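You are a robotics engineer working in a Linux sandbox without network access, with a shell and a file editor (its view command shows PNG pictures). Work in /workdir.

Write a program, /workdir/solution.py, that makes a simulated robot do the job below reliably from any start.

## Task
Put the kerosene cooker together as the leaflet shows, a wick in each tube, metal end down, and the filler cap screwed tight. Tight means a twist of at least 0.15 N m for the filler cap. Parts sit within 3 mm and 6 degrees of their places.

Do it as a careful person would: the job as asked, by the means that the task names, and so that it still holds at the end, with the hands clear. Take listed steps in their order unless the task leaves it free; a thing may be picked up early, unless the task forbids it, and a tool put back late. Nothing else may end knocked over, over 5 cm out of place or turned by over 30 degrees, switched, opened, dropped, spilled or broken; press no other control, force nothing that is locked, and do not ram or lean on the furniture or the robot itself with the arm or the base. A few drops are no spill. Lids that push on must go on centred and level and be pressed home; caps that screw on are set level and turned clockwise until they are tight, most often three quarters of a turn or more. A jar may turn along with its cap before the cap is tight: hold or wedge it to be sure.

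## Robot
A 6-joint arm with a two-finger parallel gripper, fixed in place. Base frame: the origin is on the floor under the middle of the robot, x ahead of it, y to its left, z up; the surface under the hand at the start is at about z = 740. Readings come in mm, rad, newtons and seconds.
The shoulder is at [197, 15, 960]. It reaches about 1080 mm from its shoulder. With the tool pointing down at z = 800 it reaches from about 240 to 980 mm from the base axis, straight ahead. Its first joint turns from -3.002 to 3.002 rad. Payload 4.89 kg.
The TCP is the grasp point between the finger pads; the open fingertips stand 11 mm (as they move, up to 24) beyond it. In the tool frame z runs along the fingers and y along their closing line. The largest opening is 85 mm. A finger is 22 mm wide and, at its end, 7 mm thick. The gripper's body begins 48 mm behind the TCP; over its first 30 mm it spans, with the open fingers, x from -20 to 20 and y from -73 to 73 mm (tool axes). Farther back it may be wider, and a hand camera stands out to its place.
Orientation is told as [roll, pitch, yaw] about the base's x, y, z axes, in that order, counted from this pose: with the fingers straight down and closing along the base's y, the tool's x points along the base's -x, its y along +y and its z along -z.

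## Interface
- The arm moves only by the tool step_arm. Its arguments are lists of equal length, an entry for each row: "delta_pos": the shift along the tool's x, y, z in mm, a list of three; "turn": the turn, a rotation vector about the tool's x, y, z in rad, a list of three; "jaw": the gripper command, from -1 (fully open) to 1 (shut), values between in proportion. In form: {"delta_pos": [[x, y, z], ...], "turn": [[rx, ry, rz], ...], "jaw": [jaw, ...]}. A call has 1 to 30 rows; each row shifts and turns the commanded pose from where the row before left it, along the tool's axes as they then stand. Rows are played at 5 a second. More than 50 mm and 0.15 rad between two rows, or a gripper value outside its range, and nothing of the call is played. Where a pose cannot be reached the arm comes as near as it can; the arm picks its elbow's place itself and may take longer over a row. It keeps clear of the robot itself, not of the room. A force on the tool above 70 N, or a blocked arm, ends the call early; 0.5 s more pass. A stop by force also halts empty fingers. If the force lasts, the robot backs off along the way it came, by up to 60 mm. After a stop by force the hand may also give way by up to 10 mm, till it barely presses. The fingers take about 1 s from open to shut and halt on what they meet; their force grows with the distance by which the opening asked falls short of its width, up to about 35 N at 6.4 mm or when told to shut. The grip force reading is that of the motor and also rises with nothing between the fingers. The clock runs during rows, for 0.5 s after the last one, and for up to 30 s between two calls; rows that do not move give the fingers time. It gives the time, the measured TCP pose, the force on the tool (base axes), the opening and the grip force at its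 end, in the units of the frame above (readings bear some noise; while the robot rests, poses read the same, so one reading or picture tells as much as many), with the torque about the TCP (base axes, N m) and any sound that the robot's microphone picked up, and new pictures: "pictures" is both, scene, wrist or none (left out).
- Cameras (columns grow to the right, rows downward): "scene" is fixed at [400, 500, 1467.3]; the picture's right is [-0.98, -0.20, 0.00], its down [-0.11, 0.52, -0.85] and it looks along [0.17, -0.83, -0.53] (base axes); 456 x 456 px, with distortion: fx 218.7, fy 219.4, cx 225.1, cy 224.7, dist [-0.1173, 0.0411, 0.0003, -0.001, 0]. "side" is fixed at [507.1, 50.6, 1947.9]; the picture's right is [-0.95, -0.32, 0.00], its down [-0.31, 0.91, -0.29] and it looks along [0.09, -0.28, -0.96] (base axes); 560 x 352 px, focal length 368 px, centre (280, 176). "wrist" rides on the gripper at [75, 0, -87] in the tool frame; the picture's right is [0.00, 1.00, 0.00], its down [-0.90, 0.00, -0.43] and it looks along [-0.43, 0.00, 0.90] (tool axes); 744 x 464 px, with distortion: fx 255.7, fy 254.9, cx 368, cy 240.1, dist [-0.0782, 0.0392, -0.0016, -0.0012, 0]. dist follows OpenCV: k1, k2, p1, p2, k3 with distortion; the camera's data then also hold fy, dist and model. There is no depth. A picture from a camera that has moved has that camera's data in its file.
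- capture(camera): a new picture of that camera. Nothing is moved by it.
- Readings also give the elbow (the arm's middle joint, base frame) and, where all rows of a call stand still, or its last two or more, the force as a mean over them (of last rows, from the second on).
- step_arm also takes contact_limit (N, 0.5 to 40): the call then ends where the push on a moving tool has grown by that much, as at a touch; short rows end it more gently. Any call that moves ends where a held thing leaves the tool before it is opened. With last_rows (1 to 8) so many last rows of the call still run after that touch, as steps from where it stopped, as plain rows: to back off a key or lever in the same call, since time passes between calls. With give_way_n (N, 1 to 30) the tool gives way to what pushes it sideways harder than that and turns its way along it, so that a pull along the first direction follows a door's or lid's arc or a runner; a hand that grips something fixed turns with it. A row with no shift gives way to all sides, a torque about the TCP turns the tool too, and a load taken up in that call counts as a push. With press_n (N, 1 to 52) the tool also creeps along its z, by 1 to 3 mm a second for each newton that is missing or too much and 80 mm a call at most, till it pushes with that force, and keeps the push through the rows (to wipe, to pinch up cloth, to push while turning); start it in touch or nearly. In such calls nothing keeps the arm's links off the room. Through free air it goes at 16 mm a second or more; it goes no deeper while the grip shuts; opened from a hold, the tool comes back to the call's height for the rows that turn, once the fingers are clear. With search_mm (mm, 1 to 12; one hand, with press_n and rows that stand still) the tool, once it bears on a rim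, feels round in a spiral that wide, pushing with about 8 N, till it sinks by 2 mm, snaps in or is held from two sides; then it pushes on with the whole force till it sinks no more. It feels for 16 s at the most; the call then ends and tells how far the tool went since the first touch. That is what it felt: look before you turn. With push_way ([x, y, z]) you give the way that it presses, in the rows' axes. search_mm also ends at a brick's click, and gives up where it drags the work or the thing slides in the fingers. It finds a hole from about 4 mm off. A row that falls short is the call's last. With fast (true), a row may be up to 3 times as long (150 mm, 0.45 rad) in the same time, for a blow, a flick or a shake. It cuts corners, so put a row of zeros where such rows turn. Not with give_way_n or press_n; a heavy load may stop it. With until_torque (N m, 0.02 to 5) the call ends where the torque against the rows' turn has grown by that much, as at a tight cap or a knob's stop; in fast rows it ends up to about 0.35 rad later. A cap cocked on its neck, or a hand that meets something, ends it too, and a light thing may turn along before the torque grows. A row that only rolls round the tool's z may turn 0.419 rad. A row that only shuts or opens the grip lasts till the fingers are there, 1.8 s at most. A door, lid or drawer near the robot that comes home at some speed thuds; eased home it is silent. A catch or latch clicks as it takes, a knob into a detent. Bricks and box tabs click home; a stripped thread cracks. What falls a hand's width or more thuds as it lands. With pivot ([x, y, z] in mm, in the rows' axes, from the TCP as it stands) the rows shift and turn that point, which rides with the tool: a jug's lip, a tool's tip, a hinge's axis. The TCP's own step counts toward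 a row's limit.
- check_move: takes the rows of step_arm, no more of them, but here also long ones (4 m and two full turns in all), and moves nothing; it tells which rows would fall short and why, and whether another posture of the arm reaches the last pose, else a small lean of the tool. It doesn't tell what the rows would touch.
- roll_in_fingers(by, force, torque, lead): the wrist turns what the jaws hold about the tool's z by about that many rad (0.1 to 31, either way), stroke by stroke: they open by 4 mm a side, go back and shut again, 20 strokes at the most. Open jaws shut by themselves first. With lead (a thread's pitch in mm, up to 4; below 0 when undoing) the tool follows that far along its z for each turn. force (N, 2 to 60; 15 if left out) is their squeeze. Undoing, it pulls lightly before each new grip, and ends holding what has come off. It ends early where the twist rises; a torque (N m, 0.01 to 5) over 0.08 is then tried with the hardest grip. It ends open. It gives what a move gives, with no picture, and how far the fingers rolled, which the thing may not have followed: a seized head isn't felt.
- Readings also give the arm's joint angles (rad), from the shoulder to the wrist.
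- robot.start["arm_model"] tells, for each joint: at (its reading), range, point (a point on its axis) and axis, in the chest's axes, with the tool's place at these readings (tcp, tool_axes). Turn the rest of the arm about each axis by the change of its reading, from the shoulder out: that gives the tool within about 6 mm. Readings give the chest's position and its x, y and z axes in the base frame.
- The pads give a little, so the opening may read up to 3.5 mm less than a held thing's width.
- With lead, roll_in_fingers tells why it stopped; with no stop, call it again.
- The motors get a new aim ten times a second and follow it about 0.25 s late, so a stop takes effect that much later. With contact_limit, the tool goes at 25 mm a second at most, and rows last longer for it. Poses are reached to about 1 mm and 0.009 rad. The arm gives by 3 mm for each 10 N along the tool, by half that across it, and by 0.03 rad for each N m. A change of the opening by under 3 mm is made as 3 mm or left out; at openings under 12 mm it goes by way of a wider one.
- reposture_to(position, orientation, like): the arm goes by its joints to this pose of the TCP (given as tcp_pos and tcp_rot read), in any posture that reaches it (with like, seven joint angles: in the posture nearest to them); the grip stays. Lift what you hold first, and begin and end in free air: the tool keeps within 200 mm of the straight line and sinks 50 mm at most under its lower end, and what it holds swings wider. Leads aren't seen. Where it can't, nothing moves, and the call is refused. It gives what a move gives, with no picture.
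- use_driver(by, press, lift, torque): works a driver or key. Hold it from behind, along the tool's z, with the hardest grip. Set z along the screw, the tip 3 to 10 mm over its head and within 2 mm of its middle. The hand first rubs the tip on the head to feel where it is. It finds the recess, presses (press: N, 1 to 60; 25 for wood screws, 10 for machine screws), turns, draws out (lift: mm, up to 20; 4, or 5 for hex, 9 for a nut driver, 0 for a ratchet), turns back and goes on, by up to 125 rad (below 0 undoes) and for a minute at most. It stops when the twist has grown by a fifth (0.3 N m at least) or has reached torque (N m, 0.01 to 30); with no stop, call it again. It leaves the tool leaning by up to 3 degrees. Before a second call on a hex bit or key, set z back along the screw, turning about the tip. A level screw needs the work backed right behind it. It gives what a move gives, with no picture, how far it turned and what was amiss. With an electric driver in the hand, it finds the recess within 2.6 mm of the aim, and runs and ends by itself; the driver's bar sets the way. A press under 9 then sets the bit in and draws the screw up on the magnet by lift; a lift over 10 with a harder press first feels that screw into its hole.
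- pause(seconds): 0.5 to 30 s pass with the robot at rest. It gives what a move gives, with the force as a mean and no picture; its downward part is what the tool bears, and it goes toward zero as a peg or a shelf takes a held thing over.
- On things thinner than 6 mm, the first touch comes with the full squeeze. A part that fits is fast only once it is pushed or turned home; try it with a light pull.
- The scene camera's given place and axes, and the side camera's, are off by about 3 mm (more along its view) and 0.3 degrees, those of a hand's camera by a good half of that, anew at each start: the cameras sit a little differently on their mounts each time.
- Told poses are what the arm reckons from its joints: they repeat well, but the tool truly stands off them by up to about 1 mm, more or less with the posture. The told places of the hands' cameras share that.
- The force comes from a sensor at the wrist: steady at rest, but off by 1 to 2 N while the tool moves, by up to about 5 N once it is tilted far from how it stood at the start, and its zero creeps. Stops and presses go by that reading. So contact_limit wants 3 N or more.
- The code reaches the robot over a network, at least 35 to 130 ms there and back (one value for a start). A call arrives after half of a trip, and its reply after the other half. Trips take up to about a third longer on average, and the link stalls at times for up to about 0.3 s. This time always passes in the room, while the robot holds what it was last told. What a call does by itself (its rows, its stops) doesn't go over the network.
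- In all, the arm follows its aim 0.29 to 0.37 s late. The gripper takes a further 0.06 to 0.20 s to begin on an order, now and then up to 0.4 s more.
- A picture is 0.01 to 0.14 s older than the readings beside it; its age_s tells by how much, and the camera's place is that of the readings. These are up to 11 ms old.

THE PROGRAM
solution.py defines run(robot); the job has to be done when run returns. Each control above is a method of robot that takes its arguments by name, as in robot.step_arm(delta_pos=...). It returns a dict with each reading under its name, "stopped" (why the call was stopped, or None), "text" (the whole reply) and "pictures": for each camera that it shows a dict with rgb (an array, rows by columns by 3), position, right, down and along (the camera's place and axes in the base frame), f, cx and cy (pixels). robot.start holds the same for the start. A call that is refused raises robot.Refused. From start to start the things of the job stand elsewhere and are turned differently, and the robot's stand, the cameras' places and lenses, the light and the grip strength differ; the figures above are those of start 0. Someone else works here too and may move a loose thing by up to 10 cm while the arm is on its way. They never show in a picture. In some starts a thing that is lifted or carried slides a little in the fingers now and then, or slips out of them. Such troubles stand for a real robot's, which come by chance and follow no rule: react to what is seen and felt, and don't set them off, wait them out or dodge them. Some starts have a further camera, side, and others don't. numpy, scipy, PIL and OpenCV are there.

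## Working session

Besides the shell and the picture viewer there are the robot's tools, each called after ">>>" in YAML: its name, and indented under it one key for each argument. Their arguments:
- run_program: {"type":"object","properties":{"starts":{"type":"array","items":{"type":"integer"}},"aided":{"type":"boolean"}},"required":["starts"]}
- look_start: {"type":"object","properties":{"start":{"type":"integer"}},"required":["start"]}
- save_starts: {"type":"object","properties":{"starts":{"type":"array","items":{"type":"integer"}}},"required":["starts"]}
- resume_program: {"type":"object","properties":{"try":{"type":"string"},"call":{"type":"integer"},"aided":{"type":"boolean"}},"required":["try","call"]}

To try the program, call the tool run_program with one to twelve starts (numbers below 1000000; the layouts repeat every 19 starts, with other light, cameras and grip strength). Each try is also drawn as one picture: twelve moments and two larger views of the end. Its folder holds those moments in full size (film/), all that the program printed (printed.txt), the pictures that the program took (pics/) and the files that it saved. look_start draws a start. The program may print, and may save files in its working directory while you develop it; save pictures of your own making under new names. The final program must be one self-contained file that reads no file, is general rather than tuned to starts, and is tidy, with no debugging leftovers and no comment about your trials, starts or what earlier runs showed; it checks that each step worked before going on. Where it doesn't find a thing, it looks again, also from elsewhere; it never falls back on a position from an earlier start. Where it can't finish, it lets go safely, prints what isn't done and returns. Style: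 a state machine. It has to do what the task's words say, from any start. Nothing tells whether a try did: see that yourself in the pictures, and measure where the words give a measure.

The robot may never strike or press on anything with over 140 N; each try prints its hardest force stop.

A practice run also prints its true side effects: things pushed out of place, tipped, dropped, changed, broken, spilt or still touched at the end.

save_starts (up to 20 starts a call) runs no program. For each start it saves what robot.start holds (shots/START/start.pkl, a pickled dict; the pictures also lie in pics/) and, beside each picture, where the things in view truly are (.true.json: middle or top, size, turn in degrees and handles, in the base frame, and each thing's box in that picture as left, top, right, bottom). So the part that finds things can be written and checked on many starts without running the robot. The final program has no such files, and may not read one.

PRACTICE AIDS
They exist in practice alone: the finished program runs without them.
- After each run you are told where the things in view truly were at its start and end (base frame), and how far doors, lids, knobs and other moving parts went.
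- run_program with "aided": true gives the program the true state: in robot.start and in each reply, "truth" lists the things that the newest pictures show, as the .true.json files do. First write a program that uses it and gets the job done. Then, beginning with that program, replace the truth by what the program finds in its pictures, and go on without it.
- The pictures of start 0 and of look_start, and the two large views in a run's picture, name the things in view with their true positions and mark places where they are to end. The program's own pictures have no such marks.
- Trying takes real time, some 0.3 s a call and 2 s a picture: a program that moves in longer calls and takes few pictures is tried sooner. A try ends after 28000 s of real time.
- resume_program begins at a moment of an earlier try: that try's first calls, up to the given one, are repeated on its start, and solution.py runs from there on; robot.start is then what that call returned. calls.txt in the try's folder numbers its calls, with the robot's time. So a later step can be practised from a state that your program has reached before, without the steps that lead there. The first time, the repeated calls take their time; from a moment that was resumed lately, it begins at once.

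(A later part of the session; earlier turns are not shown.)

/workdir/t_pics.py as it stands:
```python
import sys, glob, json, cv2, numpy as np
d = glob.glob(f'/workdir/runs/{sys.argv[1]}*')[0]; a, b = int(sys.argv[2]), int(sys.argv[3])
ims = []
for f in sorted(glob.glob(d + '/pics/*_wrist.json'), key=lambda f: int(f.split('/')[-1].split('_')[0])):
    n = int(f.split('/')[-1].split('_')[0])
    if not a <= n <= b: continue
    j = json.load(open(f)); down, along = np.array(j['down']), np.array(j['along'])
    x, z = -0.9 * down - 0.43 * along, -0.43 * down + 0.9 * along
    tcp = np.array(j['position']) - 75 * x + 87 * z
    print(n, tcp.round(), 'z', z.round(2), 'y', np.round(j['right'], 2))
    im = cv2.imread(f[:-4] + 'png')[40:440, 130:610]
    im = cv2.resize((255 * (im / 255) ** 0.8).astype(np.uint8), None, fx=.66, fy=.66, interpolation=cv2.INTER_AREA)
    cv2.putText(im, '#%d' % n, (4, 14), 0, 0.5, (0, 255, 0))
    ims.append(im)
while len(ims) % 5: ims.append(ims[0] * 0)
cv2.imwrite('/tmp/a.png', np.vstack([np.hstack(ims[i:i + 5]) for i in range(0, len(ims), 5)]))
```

```bash
cd /workdir; python3 t_six.py 043; cp /tmp/a.png /tmp/six.png; python3 t_six3.py 043 | cut -c1-120; python3 -c "
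import cv2, numpy as np
a, b = cv2.imread('/tmp/six.png'), cv2.imread('/tmp/a.png')
cv2.imwrite('/tmp/b.png', np.vstack([a, b]))
ims=[cv2.imread(f'/workdir/runs/{r}/film.png')[600:] for r in ('042_start264','043_start272')]
cv2.imwrite('/tmp/c.png', np.vstack(ims))"
```

```text
043_start272 [(123, 900), (149, 901), (175, 905), (194, 900), (220, 905), (243, 901)]
043_start273 [(116, 900), (137, 901), (156, 900), (177, 901), (204, 901), (227, 901)]
043_start274 [(116, 901), (139, 900), (166, 901), (190, 901), (217, 901), (239, 900)]
043_start275 [(119, 901), (143, 901), (163, 900), (184, 901), (210, 901), (233, 901)]
043_start276 [(121, 901), (145, 900), (165, 901), (188, 901), (212, 902), (234, 902)]
043_start277 [(124, 901), (144, 901), (164, 900), (183, 900), (206, 902), (228, 901)]
043_start278 [(113, 900), (137, 901), (159, 901), (180, 901), (204, 901), (226, 901)]
043_start279 [(116, 899), (140, 901), (164, 901), (183, 901), (208, 901), (232, 900)]
```

View /tmp/b.png

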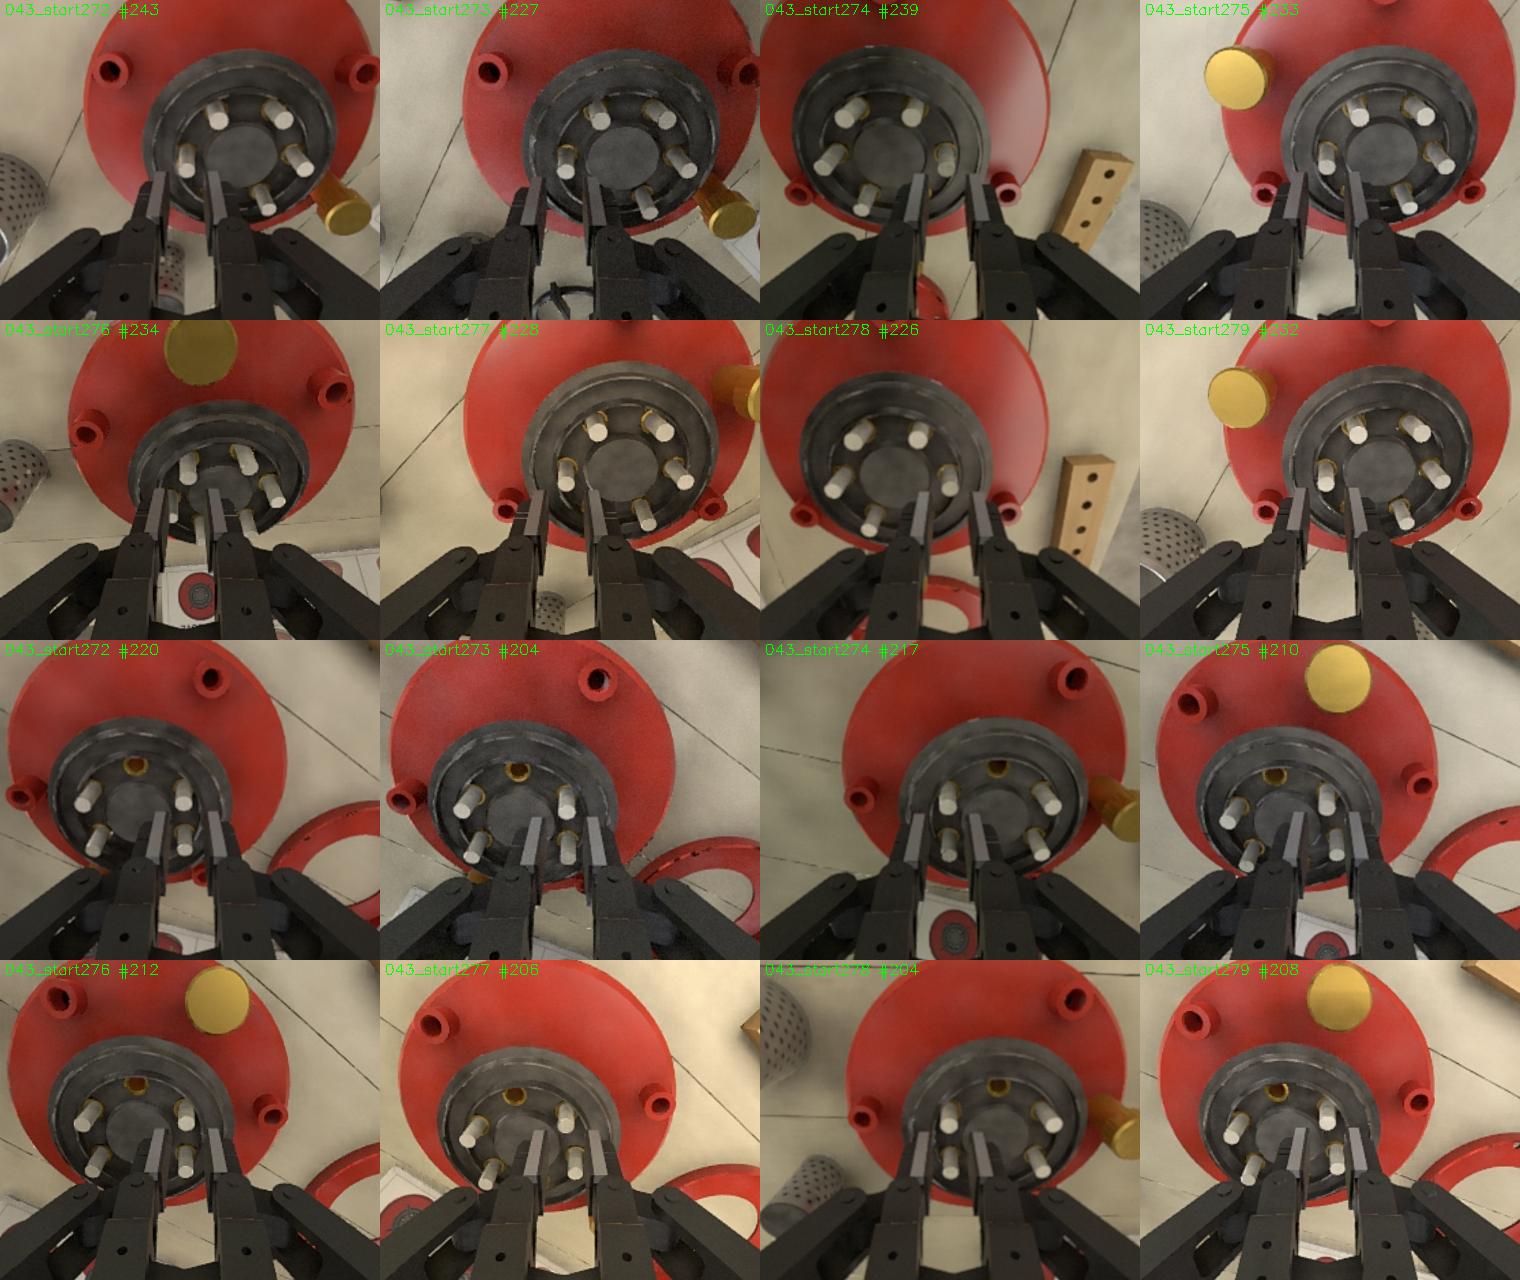

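View /tmp/c.png

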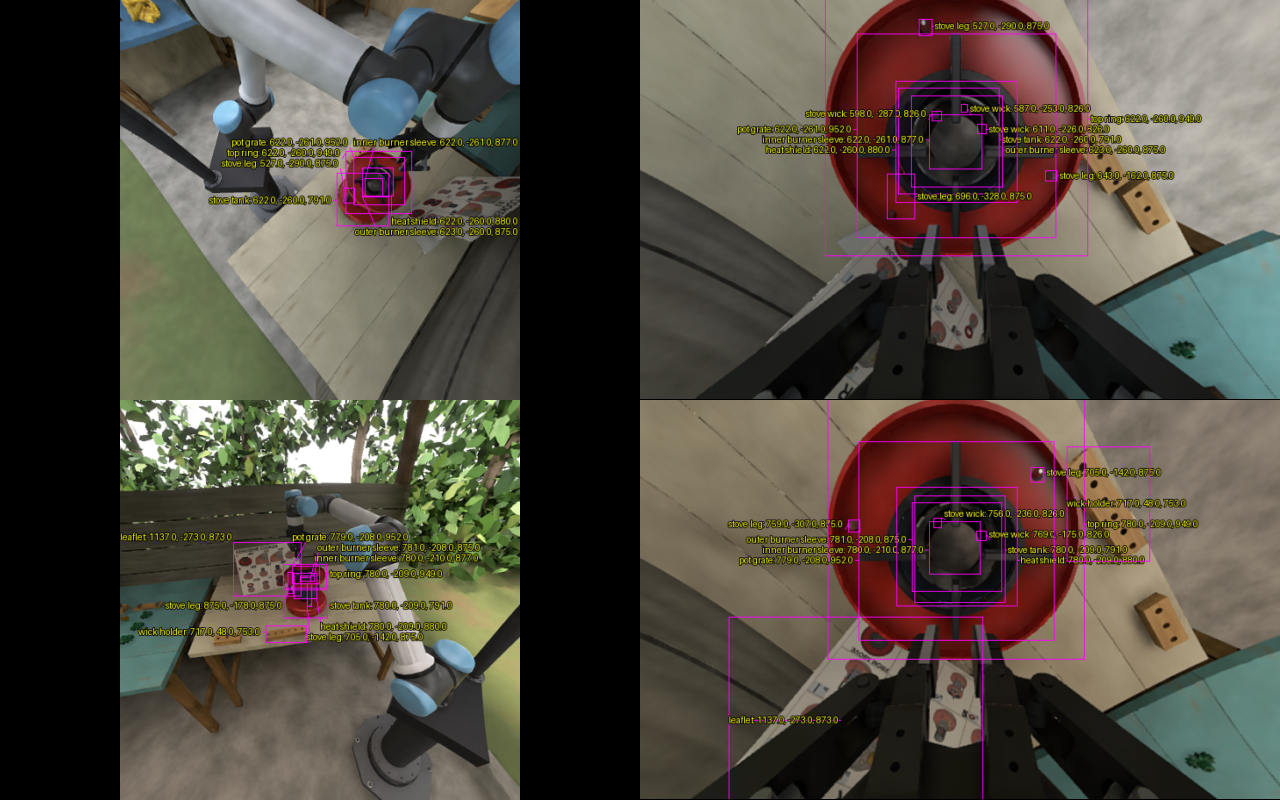

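```bash
cd /workdir; grep -nE "open\(|pickle|truth|\.log\(|imwrite|imread|TODO|debug|start [0-9]|trial|earlier run" solution.py | head; grep -nE "^import|^from|print\(" solution.py; sed -n 1,22p solution.py; sed -n '/def screw/,/def tick_off/p' solution.py | head -60
```

```text
662:                yield end * np.log(mottle * grey[disc].mean() / (fine[disc].std() + 1e-3)) / 0.4
6:from collections import namedtuple
7:from dataclasses import dataclass
8:from itertools import product
10:import cv2
11:import numpy as np
12:from scipy.spatial.transform import Rotation
1442:        print(f"Setback: {trouble}.")
1926:            print(f"Stopped: {self.trouble}. Not put in: {', '.join(kind.name for kind in self.to_do)}.")
1928:            print("The cooker is put together and its filler cap is tight.")
"""Assembles the kerosene cooker in the leaflet's order, by wrist camera and touch.

Lengths are in mm, angles in rad, forces in N. A part's frame has its origin in
the middle of its underside and z along its axis; the tank's x points at its neck.
"""
from collections import namedtuple
from dataclasses import dataclass
from itertools import product

import cv2
import numpy as np
from scipy.spatial.transform import Rotation

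# ---------------------------------------------------------------- geometry

X, Y, Z = np.eye(3)
TOOL_DOWN = np.diag([-1.0, 1.0, -1.0])


def turn(vector):
    return Rotation.from_rotvec(vector).as_matrix()

    def screw(self):
        """Turns the cap about the neck's axis until the twist rises."""
        arm, tool, rolled = self.arm, self.bench.over_neck(), 0.0
        arm.opening = CAP.release
        if not tool:
            return self.out_of_reach(self.bench.tank)
        if not arm.move(self.bench.way_up(tool, arm.aim.p[2])[0], tool.shifted(22 * Z)):
            return self.interrupted()
        if not self.measure_tank(self.look()):
            return self.tank_moved()
        tool = self.bench.over_neck() or tool
        arm.feel(tool.p - arm.aim.p, 5)
        arm.settle(tool, tip_reach(CAP.width) * Z)
        while rolled < 30 and not (arm.stopped and rolled):
            rolled += arm.roll(by=16, force=20, torque=CAP_TORQUE, lead=CAP_PITCH) + 0.01
        twisted = "torque asked" in arm.stopped
        self.tight = twisted and rolled > CAP_SINKS / CAP_PITCH * np.pi
        if twisted and not self.tight:
            arm.roll(by=-rolled - 3, force=20, lead=-CAP_PITCH)
        arm.grip(CAP.release)
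        self.back_off()
        if not self.tight:
            return self.setback("the filler cap did not get tight", self.retake)
        self.part.take_off()
        self.part.put_on(self.bench.tank, self.seat.shifted(-CAP_SINKS * Z))
        return self.check

    # -- when something is amiss

    def review(self):
        """Finds anew the things round the hand that no longer stand where they were seen."""
        bench, spot = self.bench, self.arm.pose
        bench.blocked.append(spot)
        views = self.look_around(spot.p)
        for thing in bench.standing():
            if thing is not self.wanted and apart(thing.pose.p, spot.p) < 240 + thing.kind.radius:
                pose = self.chart(views, [thing.middle], 130 + thing.kind.radius).find(thing, bench.others(thing))
                if pose and apart(pose.p, thing.pose.p) > 6:
                    thing.place(pose)
        return self.inspect

    def search(self):
        """Looks for the wanted thing round its last place, and the next times all over the table."""
        thing, kind, others = self.wanted, self.wanted.kind, self.bench.others(self.wanted)
        if self.searches > len(SWEEPS):
            self.trouble = f"the {kind.name} could not be found"
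            return self.give_up
        if self.searches:
            views = self.sweep(SWEEPS[self.searches - 1])
            chart = self.chart(views, [v.tool.p for v in views], 350)
        else:
            views = self.look_around(thing.middle)
            chart = self.chart(views, [thing.middle], 200 + kind.radius)
        self.searches += 1

        def scenery(pose):
            return thing.handled and apart(pose.p, self.rest.p) > 20 and unchanged(self.views, views, thing, pose)

        least = kind.likeness / (4 if kind.tumbles or self.searches > len(SWEEPS) else 1)
        leads = chart.leads(thing, others, thing.tilts)
```

>>> run_program:
  starts: [280,281,282,283,284,285,286,287]

```text
start 280: the program ran to its end; ended at 861 s after 388 calls; force stops 0; side effects: none; picture: runs/044_start280/film.png
truly, at the start (base frame, mm): stove tank middle [694.0, -201.0, 791.0], turned -133.0 degrees; stove wick middle [774.0, 147.0, 777.0], turned -138.0 degrees; stove wick middle [749.0, 124.0, 777.0], turned -138.0 degrees; stove wick middle [724.0, 102.0, 777.0], turned -138.0 degrees; stove wick middle [699.0, 79.0, 777.0], turned -138.0 degrees; stove wick middle [673.0, 56.0, 777.0], turned -138.0 degrees; stove wick middle [648.0, 33.0, 777.0], turned -138.0 degrees; inner burner sleeve middle [553.0, -389.0, 782.0], turned 44.0 degrees; outer burner sleeve middle [454.0, -342.0, 780.0], turned -141.0 degrees; heat shield middle [354.0, -464.0, 785.0], turned -146.0 degrees; stove leg middle [881.0, 251.0, 828.0], turned -139.0 degrees; stove leg middle [847.0, 221.0, 828.0], turned -139.0 degrees; stove leg middle [813.0, 192.0, 828.0], turned -139.0 degrees; top ring middle [946.0, 26.0, 749.0], turned -118.0 degrees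; pot grate middle [672.0, -571.0, 754.0], turned -1.0 degrees; fuel strainer middle [577.0, -75.0, 754.0], turned 125.0 degrees
truly, at the end (base frame, mm): stove tank middle [694.0, -201.0, 791.0], turned -133.0 degrees; stove wick middle [659.0, -194.0, 826.0], turned -123.0 degrees; stove wick middle [684.0, -167.0, 826.0], turned -166.0 degrees; stove wick middle [669.0, -228.0, 826.0], turned 156.0 degrees; inner burner sleeve middle [694.0, -202.0, 877.0], turned 61.0 degrees; outer burner sleeve middle [694.0, -201.0, 875.0], turned -117.0 degrees; heat shield middle [694.0, -201.0, 880.0], turned -99.0 degrees; stove leg middle [598.0, -231.0, 875.0], turned -153.0 degrees; stove leg middle [716.0, -104.0, 875.0], turned 117.0 degrees; stove leg middle [767.0, -269.0, 875.0], turned -173.0 degrees; top ring middle [693.0, -200.0, 949.0], turned -133.0 degrees; pot grate middle [693.0, -201.0, 951.0], turned 92.0 degrees; fuel strainer middle [622.0, -135.0, 828.0], turned 135.0 degrees; filler cap middle [622.0, -134.0, 839.0], turned -127.0 degrees; wick holder middle [711.0, 90.0, 753.0], turned -138.0 degrees
Setback: the top ring slipped out.
Setback: the top ring was not where it was seen.
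The cooker is put together and its filler cap is tight.

start 281: the program ran to its end; ended at 884 s after 393 calls; force stops 0; side effects: none; picture: runs/044_start281/film.png
truly, at the start (base frame, mm): stove tank middle [728.0, -233.0, 791.0], turned -135.0 degrees; stove wick middle [784.0, 99.0, 777.0], turned -140.0 degrees; stove wick middle [758.0, 77.0, 777.0], turned -140.0 degrees; stove wick middle [732.0, 55.0, 777.0], turned -140.0 degrees; stove wick middle [707.0, 33.0, 777.0], turned -140.0 degrees; stove wick middle [681.0, 11.0, 777.0], turned -140.0 degrees; stove wick middle [655.0, -11.0, 777.0], turned -140.0 degrees; inner burner sleeve middle [528.0, -326.0, 782.0], turned 130.0 degrees; outer burner sleeve middle [402.0, -280.0, 780.0], turned -106.0 degrees; heat shield middle [450.0, -530.0, 785.0], turned -106.0 degrees; stove leg middle [890.0, 220.0, 828.0], turned -136.0 degrees; stove leg middle [858.0, 189.0, 828.0], turned -136.0 degrees; stove leg middle [826.0, 157.0, 828.0], turned -136.0 degrees; top ring middle [940.0, -21.0, 749.0], turned -115.0 degrees; pot grate middle [693.0, -606.0, 754.0], turned -85.0 degrees; fuel strainer middle [526.0, -143.0, 754.0], turned -37.0 degrees
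truly, at the end (base frame, mm): stove tank middle [728.0, -233.0, 791.0], turned -135.0 degrees; stove wick middle [694.0, -224.0, 826.0], turned 94.0 degrees; stove wick middle [719.0, -199.0, 826.0], turned 155.0 degrees; stove wick middle [703.0, -259.0, 826.0], turned 155.0 degrees; inner burner sleeve middle [728.0, -234.0, 877.0], turned 145.0 degrees; outer burner sleeve middle [728.0, -234.0, 875.0], turned -82.0 degrees; heat shield middle [728.0, -234.0, 880.0], turned -75.0 degrees; stove leg middle [632.0, -259.0, 875.0], turned -146.0 degrees; stove leg middle [754.0, -137.0, 875.0], turned 115.0 degrees; stove leg middle [799.0, -304.0, 875.0], turned -176.0 degrees; top ring middle [729.0, -235.0, 949.0], turned -135.0 degrees; pot grate middle [728.0, -234.0, 951.0], turned 0.0 degrees; fuel strainer middle [660.0, -164.0, 828.0], turned -35.0 degrees; filler cap middle [659.0, -164.0, 839.0], turned -13.0 degrees; wick holder middle [720.0, 44.0, 753.0], turned -140.0 degrees; leaflet middle [1129.0, -265.0, 873.0], turned -129.0 degrees
Setback: the filler cap was not where it was seen.
The cooker is put together and its filler cap is tight.

start 282: the program ran to its end; ended at 977 s after 438 calls; force stops 0; side effects: none; picture: runs/044_start282/film.png
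truly, at the start (base frame, mm): stove tank middle [836.0, -297.0, 791.0], turned 124.0 degrees; stove wick middle [749.0, -118.0, 777.0], turned -137.0 degrees; stove wick middle [724.0, -141.0, 777.0], turned -137.0 degrees; stove wick middle [699.0, -164.0, 777.0], turned -137.0 degrees; inner burner sleeve middle [681.0, -551.0, 782.0], turned 111.0 degrees; outer burner sleeve middle [509.0, -387.0, 780.0], turned 30.0 degrees; heat shield middle [407.0, -552.0, 785.0], turned -126.0 degrees; stove leg middle [959.0, 125.0, 828.0], turned -126.0 degrees; stove leg middle [933.0, 88.0, 828.0], turned -126.0 degrees; stove leg middle [907.0, 52.0, 828.0], turned -126.0 degrees; top ring middle [1076.0, -50.0, 749.0], turned -48.0 degrees; pot grate middle [613.0, -738.0, 754.0], turned 11.0 degrees; fuel strainer middle [640.0, -407.0, 754.0], turned 47.0 degrees; filler cap middle [572.0, -256.0, 748.0], turned -170.0 degrees
truly, at the end (base frame, mm): stove tank middle [836.0, -297.0, 791.0], turned 124.0 degrees; stove wick middle [821.0, -329.0, 826.0], turned 174.0 degrees; stove wick middle [851.0, -265.0, 826.0], turned 135.0 degrees; inner burner sleeve middle [836.0, -297.0, 877.0], turned 135.0 degrees; outer burner sleeve middle [835.0, -297.0, 875.0], turned 55.0 degrees; heat shield middle [836.0, -297.0, 880.0], turned -90.0 degrees; stove leg middle [754.0, -353.0, 875.0], turned -110.0 degrees; stove leg middle [829.0, -197.0, 875.0], turned 134.0 degrees; stove leg middle [926.0, -341.0, 875.0], turned -175.0 degrees; top ring middle [836.0, -297.0, 949.0], turned 4.0 degrees; pot grate middle [836.0, -296.0, 951.0], turned 79.0 degrees; fuel strainer middle [917.0, -242.0, 828.0], turned 74.0 degrees; filler cap middle [917.0, -242.0, 839.0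], turned -153.0 degrees; wick holder middle [762.0, -106.0, 753.0], turned -137.0 degrees
Setback: the top ring is hard to reach.
Setback: the top ring is hard to reach.
Setback: the leg did not go in.
Setback: the leg did not go in.
Setback: the leg did not go in.
Setback: the leg did not go in.
The cooker is put together and its filler cap is tight.

start 283: the program ran to its end; ended at 793 s after 380 calls; force stops 0; side effects: none; picture: runs/044_start283/film.png
truly, at the start (base frame, mm): stove tank middle [622.0, -260.0, 791.0], turned -132.0 degrees; stove wick middle [700.0, 56.0, 777.0], turned -134.0 degrees; stove wick middle [677.0, 32.0, 777.0], turned -134.0 degrees; stove wick middle [653.0, 8.0, 777.0], turned -134.0 degrees; stove wick middle [629.0, -17.0, 777.0], turned -134.0 degrees; stove wick middle [605.0, -41.0, 777.0], turned -134.0 degrees; stove wick middle [582.0, -65.0, 777.0], turned -134.0 degrees; inner burner sleeve middle [511.0, -440.0, 782.0], turned -142.0 degrees; outer burner sleeve middle [377.0, -401.0, 780.0], turned 4.0 degrees; heat shield middle [294.0, -546.0, 785.0], turned -128.0 degrees; stove leg middle [784.0, 177.0, 828.0], turned -133.0 degrees; stove leg middle [753.0, 144.0, 828.0], turned -133.0 degrees; stove leg middle [723.0, 112.0, 828.0], turned -133.0 degrees; top ring middle [850.0, -59.0, 749.0], turned -124.0 degrees; pot grate middle [556.0, -637.0, 754.0], turned 152.0 degrees; fuel strainer middle [515.0, -55.0, 754.0], turned 52.0 degrees
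truly, at the end (base frame, mm): stove tank middle [622.0, -260.0, 791.0], turned -132.0 degrees; stove wick middle [587.0, -253.0, 826.0], turned 138.0 degrees; stove wick middle [611.0, -226.0, 826.0], turned 168.0 degrees; stove wick middle [598.0, -287.0, 826.0], turned -178.0 degrees; inner burner sleeve middle [622.0, -260.0, 877.0], turned -114.0 degrees; outer burner sleeve middle [622.0, -261.0, 875.0], turned 32.0 degrees; heat shield middle [622.0, -260.0, 880.0], turned -91.0 degrees; stove leg middle [526.0, -290.0, 875.0], turned -143.0 degrees; stove leg middle [644.0, -162.0, 875.0], turned 117.0 degrees; stove leg middle [695.0, -328.0, 875.0], turned 127.0 degrees; top ring middle [623.0, -261.0, 949.0], turned -132.0 degrees; pot grate middle [623.0, -260.0, 951.0], turned -177.0 degrees; fuel strainer middle [549.0, -195.0, 828.0], turned 34.0 degrees; filler cap middle [549.0, -194.0, 839.0], turned -47.0 degrees; wick holder middle [641.0, -4.0, 753.0], turned -134.0 degrees; leaflet middle [1016.0, -334.0, 873.0], turned -150.0 degrees
The cooker is put together and its filler cap is tight.

start 284: the program ran to its end; ended at 794 s after 387 calls; force stops 0; side effects: none; picture: runs/044_start284/film.png
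truly, at the start (base frame, mm): stove tank middle [772.0, -267.0, 791.0], turned -32.0 degrees; stove wick middle [847.0, 78.0, 777.0], turned -137.0 degrees; stove wick middle [822.0, 54.0, 777.0], turned -137.0 degrees; stove wick middle [797.0, 31.0, 777.0], turned -137.0 degrees; stove wick middle [772.0, 8.0, 777.0], turned -137.0 degrees; stove wick middle [747.0, -15.0, 777.0], turned -137.0 degrees; stove wick middle [722.0, -38.0, 777.0], turned -137.0 degrees; inner burner sleeve middle [564.0, -393.0, 782.0], turned 101.0 degrees; outer burner sleeve middle [486.0, -296.0, 780.0], turned -146.0 degrees; heat shield middle [378.0, -489.0, 785.0], turned 105.0 degrees; stove leg middle [942.0, 184.0, 828.0], turned -135.0 degrees; stove leg middle [910.0, 152.0, 828.0], turned -135.0 degrees; stove leg middle [878.0, 120.0, 828.0], turned -135.0 degrees; top ring middle [1033.0, -15.0, 749.0], turned 122.0 degrees; pot grate middle [665.0, -584.0, 754.0], turned -172.0 degrees; fuel strainer middle [662.0, -103.0, 754.0], turned 176.0 degrees
truly, at the end (base frame, mm): stove tank middle [772.0, -267.0, 791.0], turned -32.0 degrees; stove wick middle [742.0, -249.0, 826.0], turned 109.0 degrees; stove wick middle [740.0, -284.0, 826.0], turned 148.0 degrees; stove wick middle [770.0, -303.0, 826.0], turned -162.0 degrees; inner burner sleeve middle [772.0, -267.0, 878.0], turned 119.0 degrees; outer burner sleeve middle [772.0, -267.0, 875.0], turned -117.0 degrees; heat shield middle [772.0, -268.0, 880.0], turned 153.0 degrees; stove leg middle [672.0, -263.0, 875.0], turned -162.0 degrees; stove leg middle [824.0, -183.0, 875.0], turned 98.0 degrees; stove leg middle [819.0, -356.0, 875.0], turned 168.0 degrees; top ring middle [771.0, -266.0, 949.0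], turned 88.0 degrees; pot grate middle [771.0, -267.0, 952.0], turned -77.0 degrees; fuel strainer middle [719.0, -350.0, 828.0], turned 163.0 degrees; filler cap middle [720.0, -351.0, 839.0], turned 106.0 degrees; leaflet middle [1119.0, -318.0, 873.0], turned -136.0 degrees; wick holder middle [785.0, 20.0, 753.0], turned -137.0 degrees
The cooker is put together and its filler cap is tight.

start 285: the program ran to its end; ended at 805 s after 366 calls; force stops 0; side effects: none; picture: runs/044_start285/film.png
truly, at the start (base frame, mm): stove tank middle [735.0, -373.0, 791.0], turned -133.0 degrees; stove wick middle [745.0, -87.0, 777.0], turned -144.0 degrees; stove wick middle [717.0, -107.0, 777.0], turned -144.0 degrees; stove wick middle [690.0, -127.0, 777.0], turned -144.0 degrees; stove wick middle [662.0, -147.0, 777.0], turned -144.0 degrees; inner burner sleeve middle [578.0, -515.0, 782.0], turned -128.0 degrees; outer burner sleeve middle [466.0, -413.0, 780.0], turned -131.0 degrees; heat shield middle [322.0, -577.0, 785.0], turned -172.0 degrees; stove leg middle [908.0, 68.0, 828.0], turned -140.0 degrees; stove leg middle [874.0, 39.0, 828.0], turned -140.0 degrees; stove leg middle [840.0, 9.0, 828.0], turned -140.0 degrees; top ring middle [997.0, -140.0, 749.0], turned -58.0 degrees; pot grate middle [456.0, -762.0, 754.0], turned 16.0 degrees; fuel strainer middle [661.0, -218.0, 754.0], turned 153.0 degrees; filler cap middle [579.0, -275.0, 748.0], turned -91.0 degrees; wick holder middle [731.0, -97.0, 753.0], turned -144.0 degrees
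truly, at the end (base frame, mm): stove tank middle [735.0, -373.0, 791.0], turned -133.0 degrees; stove wick middle [700.0, -365.0, 826.0], turned 67.0 degrees; stove wick middle [725.0, -338.0, 826.0], turned 167.0 degrees; stove wick middle [711.0, -399.0, 826.0], turned 157.0 degrees; inner burner sleeve middle [735.0, -373.0, 877.0], turned -111.0 degrees; outer burner sleeve middle [735.0, -373.0, 875.0], turned -112.0 degrees; heat shield middle [735.0, -372.0, 880.0], turned -137.0 degrees; stove leg middle [639.0, -402.0, 875.0], turned -143.0 degrees; stove leg middle [757.0, -275.0, 875.0], turned 117.0 degrees; stove leg middle [808.0, -441.0, 875.0], turned -102.0 degrees; top ring middle [734.0, -373.0, 949.0], turned -133.0 degrees; pot grate middle [735.0, -373.0, 951.0], turned 92.0 degrees; fuel strainer middle [663.0, -306.0, 828.0], turned 163.0 degrees; filler cap middle [663.0, -306.0, 839.0], turned -109.0 degrees; wick holder middle [731.0, -97.0, 753.0], turned -144.0 degrees
The cooker is put together and its filler cap is tight.

start 286: the program ran to its end; ended at 1047 s after 457 calls; force stops 0; side effects: none; picture: runs/044_start286/film.png
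truly, at the start (base frame, mm): stove tank middle [683.0, -399.0, 791.0], turned 136.0 degrees; stove wick middle [535.0, -202.0, 777.0], turned -135.0 degrees; stove wick middle [511.0, -226.0, 777.0], turned -135.0 degrees; inner burner sleeve middle [465.0, -500.0, 782.0], turned -110.0 degrees; outer burner sleeve middle [397.0, -411.0, 780.0], turned -134.0 degrees; heat shield middle [312.0, -556.0, 785.0], turned 68.0 degrees; stove leg middle [836.0, 74.0, 828.0], turned -139.0 degrees; stove leg middle [803.0, 44.0, 828.0], turned -139.0 degrees; stove leg middle [769.0, 15.0, 828.0], turned -139.0 degrees; top ring middle [934.0, -99.0, 749.0], turned 36.0 degrees; pot grate middle [441.0, -735.0, 754.0], turned -70.0 degrees; fuel strainer middle [284.0, -423.0, 754.0], turned 46.0 degrees; filler cap middle [483.0, -351.0, 748.0], turned -170.0 degrees
truly, at the end (base frame, mm): stove tank middle [683.0, -399.0, 791.0], turned 136.0 degrees; stove wick middle [657.0, -374.0, 826.0], turned -64.0 degrees; stove wick middle [674.0, -435.0, 826.0], turned -174.0 degrees; inner burner sleeve middle [683.0, -399.0, 877.0], turned -94.0 degrees; outer burner sleeve middle [682.0, -400.0, 875.0], turned -111.0 degrees; heat shield middle [682.0, -399.0, 880.0], turned 106.0 degrees; stove leg middle [655.0, -303.0, 875.0], turned 177.0 degrees; stove leg middle [613.0, -472.0, 875.0], turned -134.0 degrees; stove leg middle [780.0, -423.0, 875.0], turned 156.0 degrees; top ring middle [682.0, -399.0, 949.0], turned 16.0 degrees; pot grate middle [682.0, -400.0, 951.0], turned 2.0 degrees; fuel strainer middle [750.0, -329.0, 828.0], turned 32.0 degrees; filler cap middle [751.0, -329.0, 839.0], turned -44.0 degrees; leaflet middle [1056.0, -435.0, 873.0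], turned -149.0 degrees; wick holder middle [571.0, -166.0, 753.0], turned -135.0 degrees
Setback: the heat shield slipped out.
Setback: the heat shield slipped out.
Setback: the heat shield did not sit straight.
Setback: the heat shield did not sit straight.
Setback: the heat shield did not sit straight.
The cooker is put together and its filler cap is tight.

start 287: the program ran to its end; ended at 826 s after 389 calls; force stops 0; side effects: none; picture: runs/044_start287/film.png
truly, at the start (base frame, mm): stove tank middle [777.0, -333.0, 791.0], turned -141.0 degrees; stove wick middle [831.0, -23.0, 777.0], turned -133.0 degrees; stove wick middle [808.0, -48.0, 777.0], turned -133.0 degrees; stove wick middle [785.0, -73.0, 777.0], turned -133.0 degrees; stove wick middle [761.0, -98.0, 777.0], turned -133.0 degrees; stove wick middle [738.0, -123.0, 777.0], turned -133.0 degrees; stove wick middle [715.0, -148.0, 777.0], turned -133.0 degrees; inner burner sleeve middle [721.0, -555.0, 782.0], turned 45.0 degrees; outer burner sleeve middle [496.0, -416.0, 780.0], turned 1.0 degrees; heat shield middle [340.0, -562.0, 785.0], turned -15.0 degrees; stove leg middle [979.0, 129.0, 828.0], turned -143.0 degrees; stove leg middle [943.0, 102.0, 828.0], turned -143.0 degrees; stove leg middle [907.0, 74.0, 828.0], turned -143.0 degrees; top ring middle [993.0, -111.0, 749.0], turned -136.0 degrees; pot grate middle [604.0, -661.0, 754.0], turned 127.0 degrees; fuel strainer middle [582.0, -272.0, 754.0], turned -93.0 degrees
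truly, at the end (base frame, mm): stove tank middle [777.0, -333.0, 791.0], turned -141.0 degrees; stove wick middle [744.0, -321.0, 826.0], turned 130.0 degrees; stove wick middle [771.0, -298.0, 826.0], turned 160.0 degrees; stove wick middle [750.0, -356.0, 826.0], turned 149.0 degrees; inner burner sleeve middle [778.0, -334.0, 877.0], turned 64.0 degrees; outer burner sleeve middle [777.0, -334.0, 875.0], turned 19.0 degrees; heat shield middle [777.0, -334.0, 880.0], turned 21.0 degrees; stove leg middle [679.0, -349.0, 875.0], turned -151.0 degrees; stove leg middle [813.0, -239.0, 875.0], turned 133.0 degrees; stove leg middle [841.0, -410.0, 875.0], turned -107.0 degrees; top ring middle [776.0, -333.0, 949.0], turned -141.0 degrees; pot grate middle [777.0, -333.0, 952.0], turned 174.0 degrees; fuel strainer middle [715.0, -257.0, 828.0], turned -90.0 degrees; filler cap middle [715.0, -257.0, 839.0], turned -30.0 degrees; wick holder middle [773.0, -85.0, 753.0], turned -133.0 degrees; leaflet middle [1150.0, -354.0, 873.0], turned -136.0 degrees
Setback: the leg did not go in.
The cooker is put together and its filler cap is tight.
```

```bash
cd /workdir; md5sum solution.py; python3 t_six.py 044; cp /tmp/a.png /tmp/six.png; python3 t_six3.py 044 | cut -c1-140; python3 -c "
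import cv2, numpy as np
a, b = cv2.imread('/tmp/six.png'), cv2.imread('/tmp/a.png')
cv2.imwrite('/tmp/b.png', np.vstack([a, b]))"
```

```text
cc4372ba4e8d9ba51a29f05d19d939be  solution.py
044_start280 [(114, 900), (139, 901), (161, 901), (180, 899), (200, 900)]
044_start281 [(137, 900), (161, 901), (185, 901), (206, 901), (228, 901), (248, 901)]
044_start282 [(111, 901), (136, 900), (159, 900), (179, 900), (205, 901), (228, 901)]
044_start283 [(118, 900), (138, 901), (160, 900), (184, 900), (207, 900), (232, 900)]
044_start284 [(123, 901), (146, 901), (170, 902), (193, 901), (220, 901), (241, 899)]
044_start285 [(116, 905), (139, 901), (162, 902), (183, 901), (208, 901), (227, 901)]
044_start286 [(121, 901), (145, 902), (167, 900), (187, 900), (210, 900), (233, 901)]
044_start287 [(118, 901), (139, 901), (166, 900), (186, 901), (207, 902), (233, 901)]
```

View /tmp/b.png

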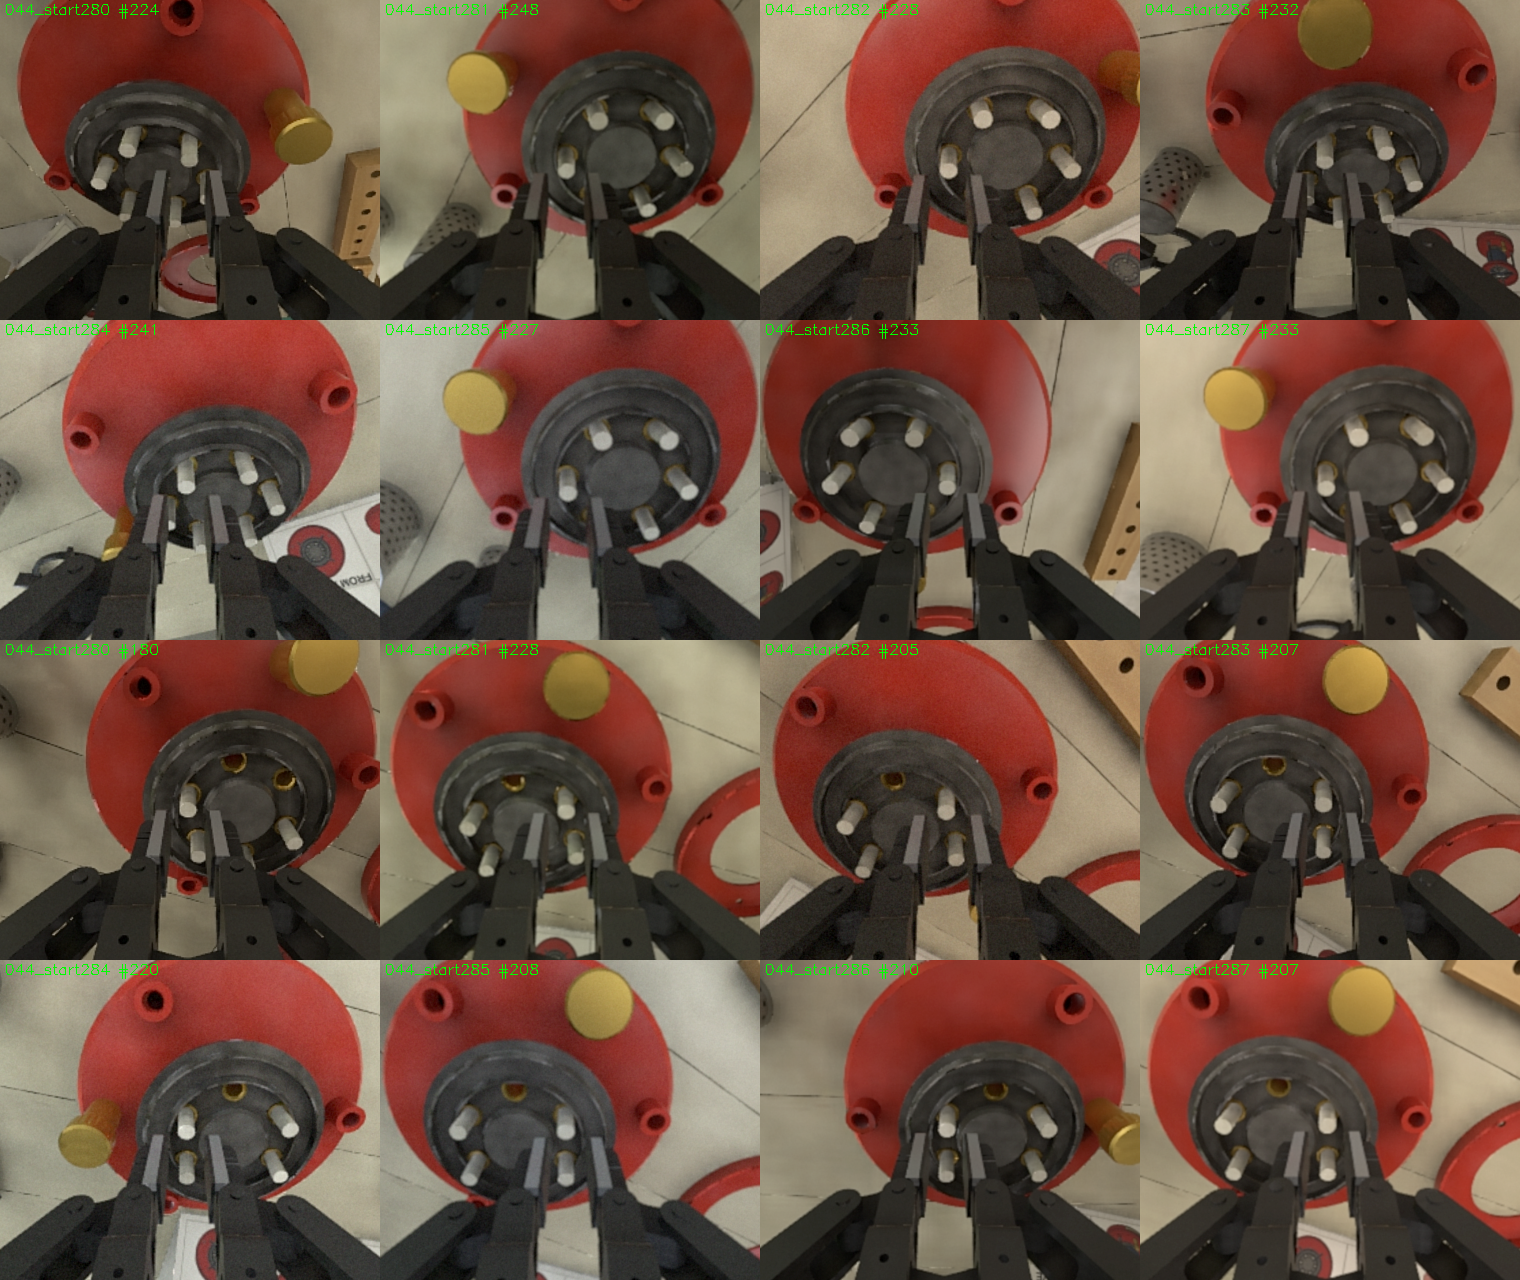

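View /workdir/runs/044_start286/film.png

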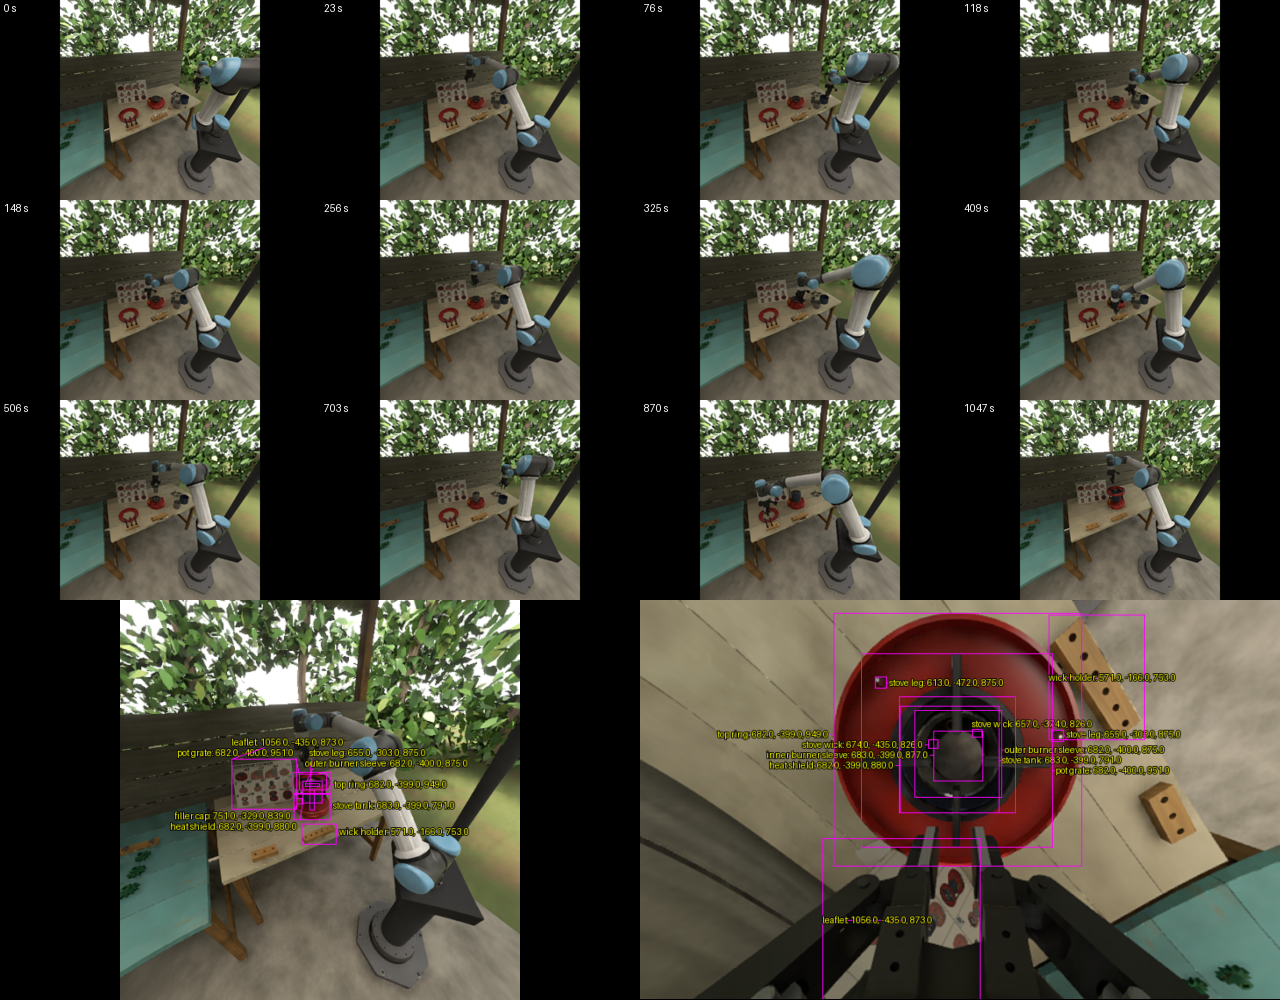

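```bash
cd /workdir; python3 t_pics.py 044_start286 290 410 | tr '\n' ';' | sed -e 's/z \[[^]]*\] y \[[^]]*\]//g' | cut -c1-1800; cp /tmp/a.png /tmp/s286.png; echo; python3 t_pics.py 044_start282 350 480 | tr '\n' ';' | sed -e 's/z \[[^]]*\] y \[[^]]*\]//g' | cut -c1-1800; echo; sed -n '/    def aim(self)/,/    def screw(self)/p' src/g_job.py | grep -v "self.log"
```

```text
292 [ 315. -557.  876.] ;295 [ 314. -556.  876.] ;298 [ 314. -557.  876.] ;300 [ 314. -556. 1042.] ;303 [ 314. -556. 1042.] ;305 [ 313. -557. 1042.] ;308 [ 355. -549.  876.] ;311 [ 355. -549.  877.] ;315 [ 354. -550.  877.] ;318 [ 293. -560.  876.] ;327 [ 355. -549.  876.] ;331 [ 355. -549.  877.] ;334 [ 354. -549.  877.] ;337 [ 390. -530.  876.] ;345 [ 721. -349. 1033.] ;347 [ 718. -348. 1022.] ;350 [ 718. -349.  934.] ;352 [ 718. -349. 1033.] ;354 [ 718. -349. 1021.] ;357 [ 717. -349.  933.] ;359 [ 717. -349. 1034.] ;362 [ 718. -347. 1023.] ;369 [ 717. -348.  934.] ;371 [ 717. -348. 1033.] ;376 [ 716. -345. 1022.] ;381 [ 716. -347.  934.] ;384 [ 715. -347.  973.] ;388 [770.  13. 950.] ;397 [ 783. -425. 1067.] ;400 [ 780. -424.  952.] ;405 [ 781. -424.  930.] ;408 [ 781. -424.  997.] ;

359 [ 830. -201. 1094.] ;363 [ 830. -197.  953.] ;366 [ 828. -197.  929.] ;369 [ 829. -197.  997.] ;372 [953. 122. 949.] ;381 [ 748. -357. 1096.] ;384 [ 746. -356.  952.] ;390 [ 743. -357.  947.] ;392 [ 743. -357.  960.] ;394 [ 744. -355.  951.] ;402 [ 749. -352.  946.] ;404 [ 749. -352.  955.] ;408 [ 742. -354.  950.] ;412 [ 741. -356.  946.] ;414 [ 741. -356.  959.] ;418 [ 740. -356.  950.] ;423 [ 737. -352.  945.] ;425 [ 737. -350.  953.] ;430 [ 747. -354.  950.] ;434 [ 747. -355.  927.] ;437 [ 748. -355.  995.] ;440 [906. -88. 800.] ;452 [ 782. -375.  991.] ;454 [ 783. -373.  979.] ;457 [ 783. -373.  962.] ;460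 [ 784. -373.  998.] ;463 [ 608. -708.  817.] ;471 [ 803. -293. 1004.] ;474 [ 803. -293.  983.] ;480 [ 803. -291.  972.] ;

    def aim(self):
        """Brings the part right over its seat, by pictures that show both."""
        arm, kind = self.arm, self.part.kind
        for _ in range(3):
            view = self.look()
            self.measure_hold(view)
            if not self.measure_tank(view):
                return self.tank_moved()
            goal = self.over_seat(kind.entry + 5) * Pose([*NUDGES[self.misses % len(NUDGES)], 0])
            far = np.linalg.norm(goal.p - arm.pose.p) > 3
            level = Pose([*goal.p[:2], arm.aim.p[2]], goal.R)
            if far and not arm.move(level, goal, step=12, contact_limit=8):
                break
            if not arm.settle(goal, self.held.p) or not far:
                break
        return self.interrupted() if self.lost_hold() else self.insert

    def insert(self):
        """Lowers the part by feel, harder if it sticks, and after a miss with a search."""
        arm, kind = self.arm, self.part.kind
        for limit in (4, 8):
            if self.off_seat().p[2] > min(kind.guided, 5) and not self.lost_hold():
                arm.feel(-(self.off_seat().p[2] + 8) * Z, limit, step=2.5)
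        stuck = self.off_seat().p[2] > kind.guided and not self.lost_hold()
        if stuck and (kind in (OUTER, SHIELD) or self.misses in (1, 3, 4)):
            arm.feel_round()
        return self.interrupted() if self.lost_hold() else self.confirm

    def confirm(self):
        """Makes sure, before letting go, that the part is down in its seat and not beside it."""
        kind, view = self.part.kind, self.look()
        if kind not in (STRAINER, WICK):
            self.measure_hold(view)
        if not self.measure_tank(view) and self.misses < 2:
            return self.setback("the tank was not where it was seen", self.withdraw)
        off = self.off_seat()
        if off.p[2] > kind.guided:
            if kind in (STRAINER, WICK, LEG) and 3 < abs(kind.entry - off.p[2]) < 22:
                # It stands on the mouth of its hole, which tells how far it has slid along the fingers.
                self.held = self.held.shifted((kind.entry - off.p[2]) * self.arm.pose.R[2])
            return self.setback(f"the {kind.name} did not go in", self.withdraw)
        if self.misses < 3 and (np.hypot(*off.p[:2]) > 4 + off.p[2] / 5 or off.tilt > 0.06):
            return self.setback(f"the {kind.name} did not sit straight", self.withdraw)
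        return self.release

    def withdraw(self):
        self.misses += 1
        rise = max(self.part.kind.entry + 14 - self.off_seat().p[2], 8)
        if not self.arm.move(self.arm.aim.shifted(rise * Z), step=8, rest=2):
            return self.interrupted()
        return self.aim if self.misses % len(NUDGES) else self.set_down

    def release(self):
        arm, kind = self.arm, self.part.kind
        arm.grip(kind.release)
        self.held = None
        self.part.put_on(self.bench.tank, self.seat)
        self.back_off()
        return self.check

    def back_off(self):
        goal = self.stood_off(self.arm.aim)
        self.arm.move(goal if self.turning else self.bench.way_up(self.arm.aim, goal.p[2])[0], step=20, rest=2)

    def seated(self, views):
        part, others = self.part, self.bench.others(self.part)
        slack = (1.5, 1.5, 0.6, 0.015, 0.015, 0.03 * (part.kind.turns < ROUND))
        fit = Fit(views, part, part.pose, slack, others, (3, 2, 1.5))
        return in_place(part, fit) and not gapes(views, part, others)

    def check(self):
        """Looks at the part that was let go, from more sides if there is doubt."""
        part, kind, views = self.part, self.part.kind, [self.look()]
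        self.measure_tank(views[0])
        if not self.seated(views):
            views = self.look_around(part.pose.p, part.pose.p[2] + kind.height + 60 - TABLE)
            if not self.measure_tank(views[1]):
                return self.tank_moved()
            if not self.seated(views):
                return self.setback(f"the {kind.name} is not in its place", self.retake)
        return self.tick_off

    def tick_off(self):
        if self.part.kind is CAP and not self.tight:
            return self.screw
        self.to_do.pop(0)
        self.part, self.setbacks, self.bench.blocked = None, 0, []
        return self.choose

    def screw(self):
```

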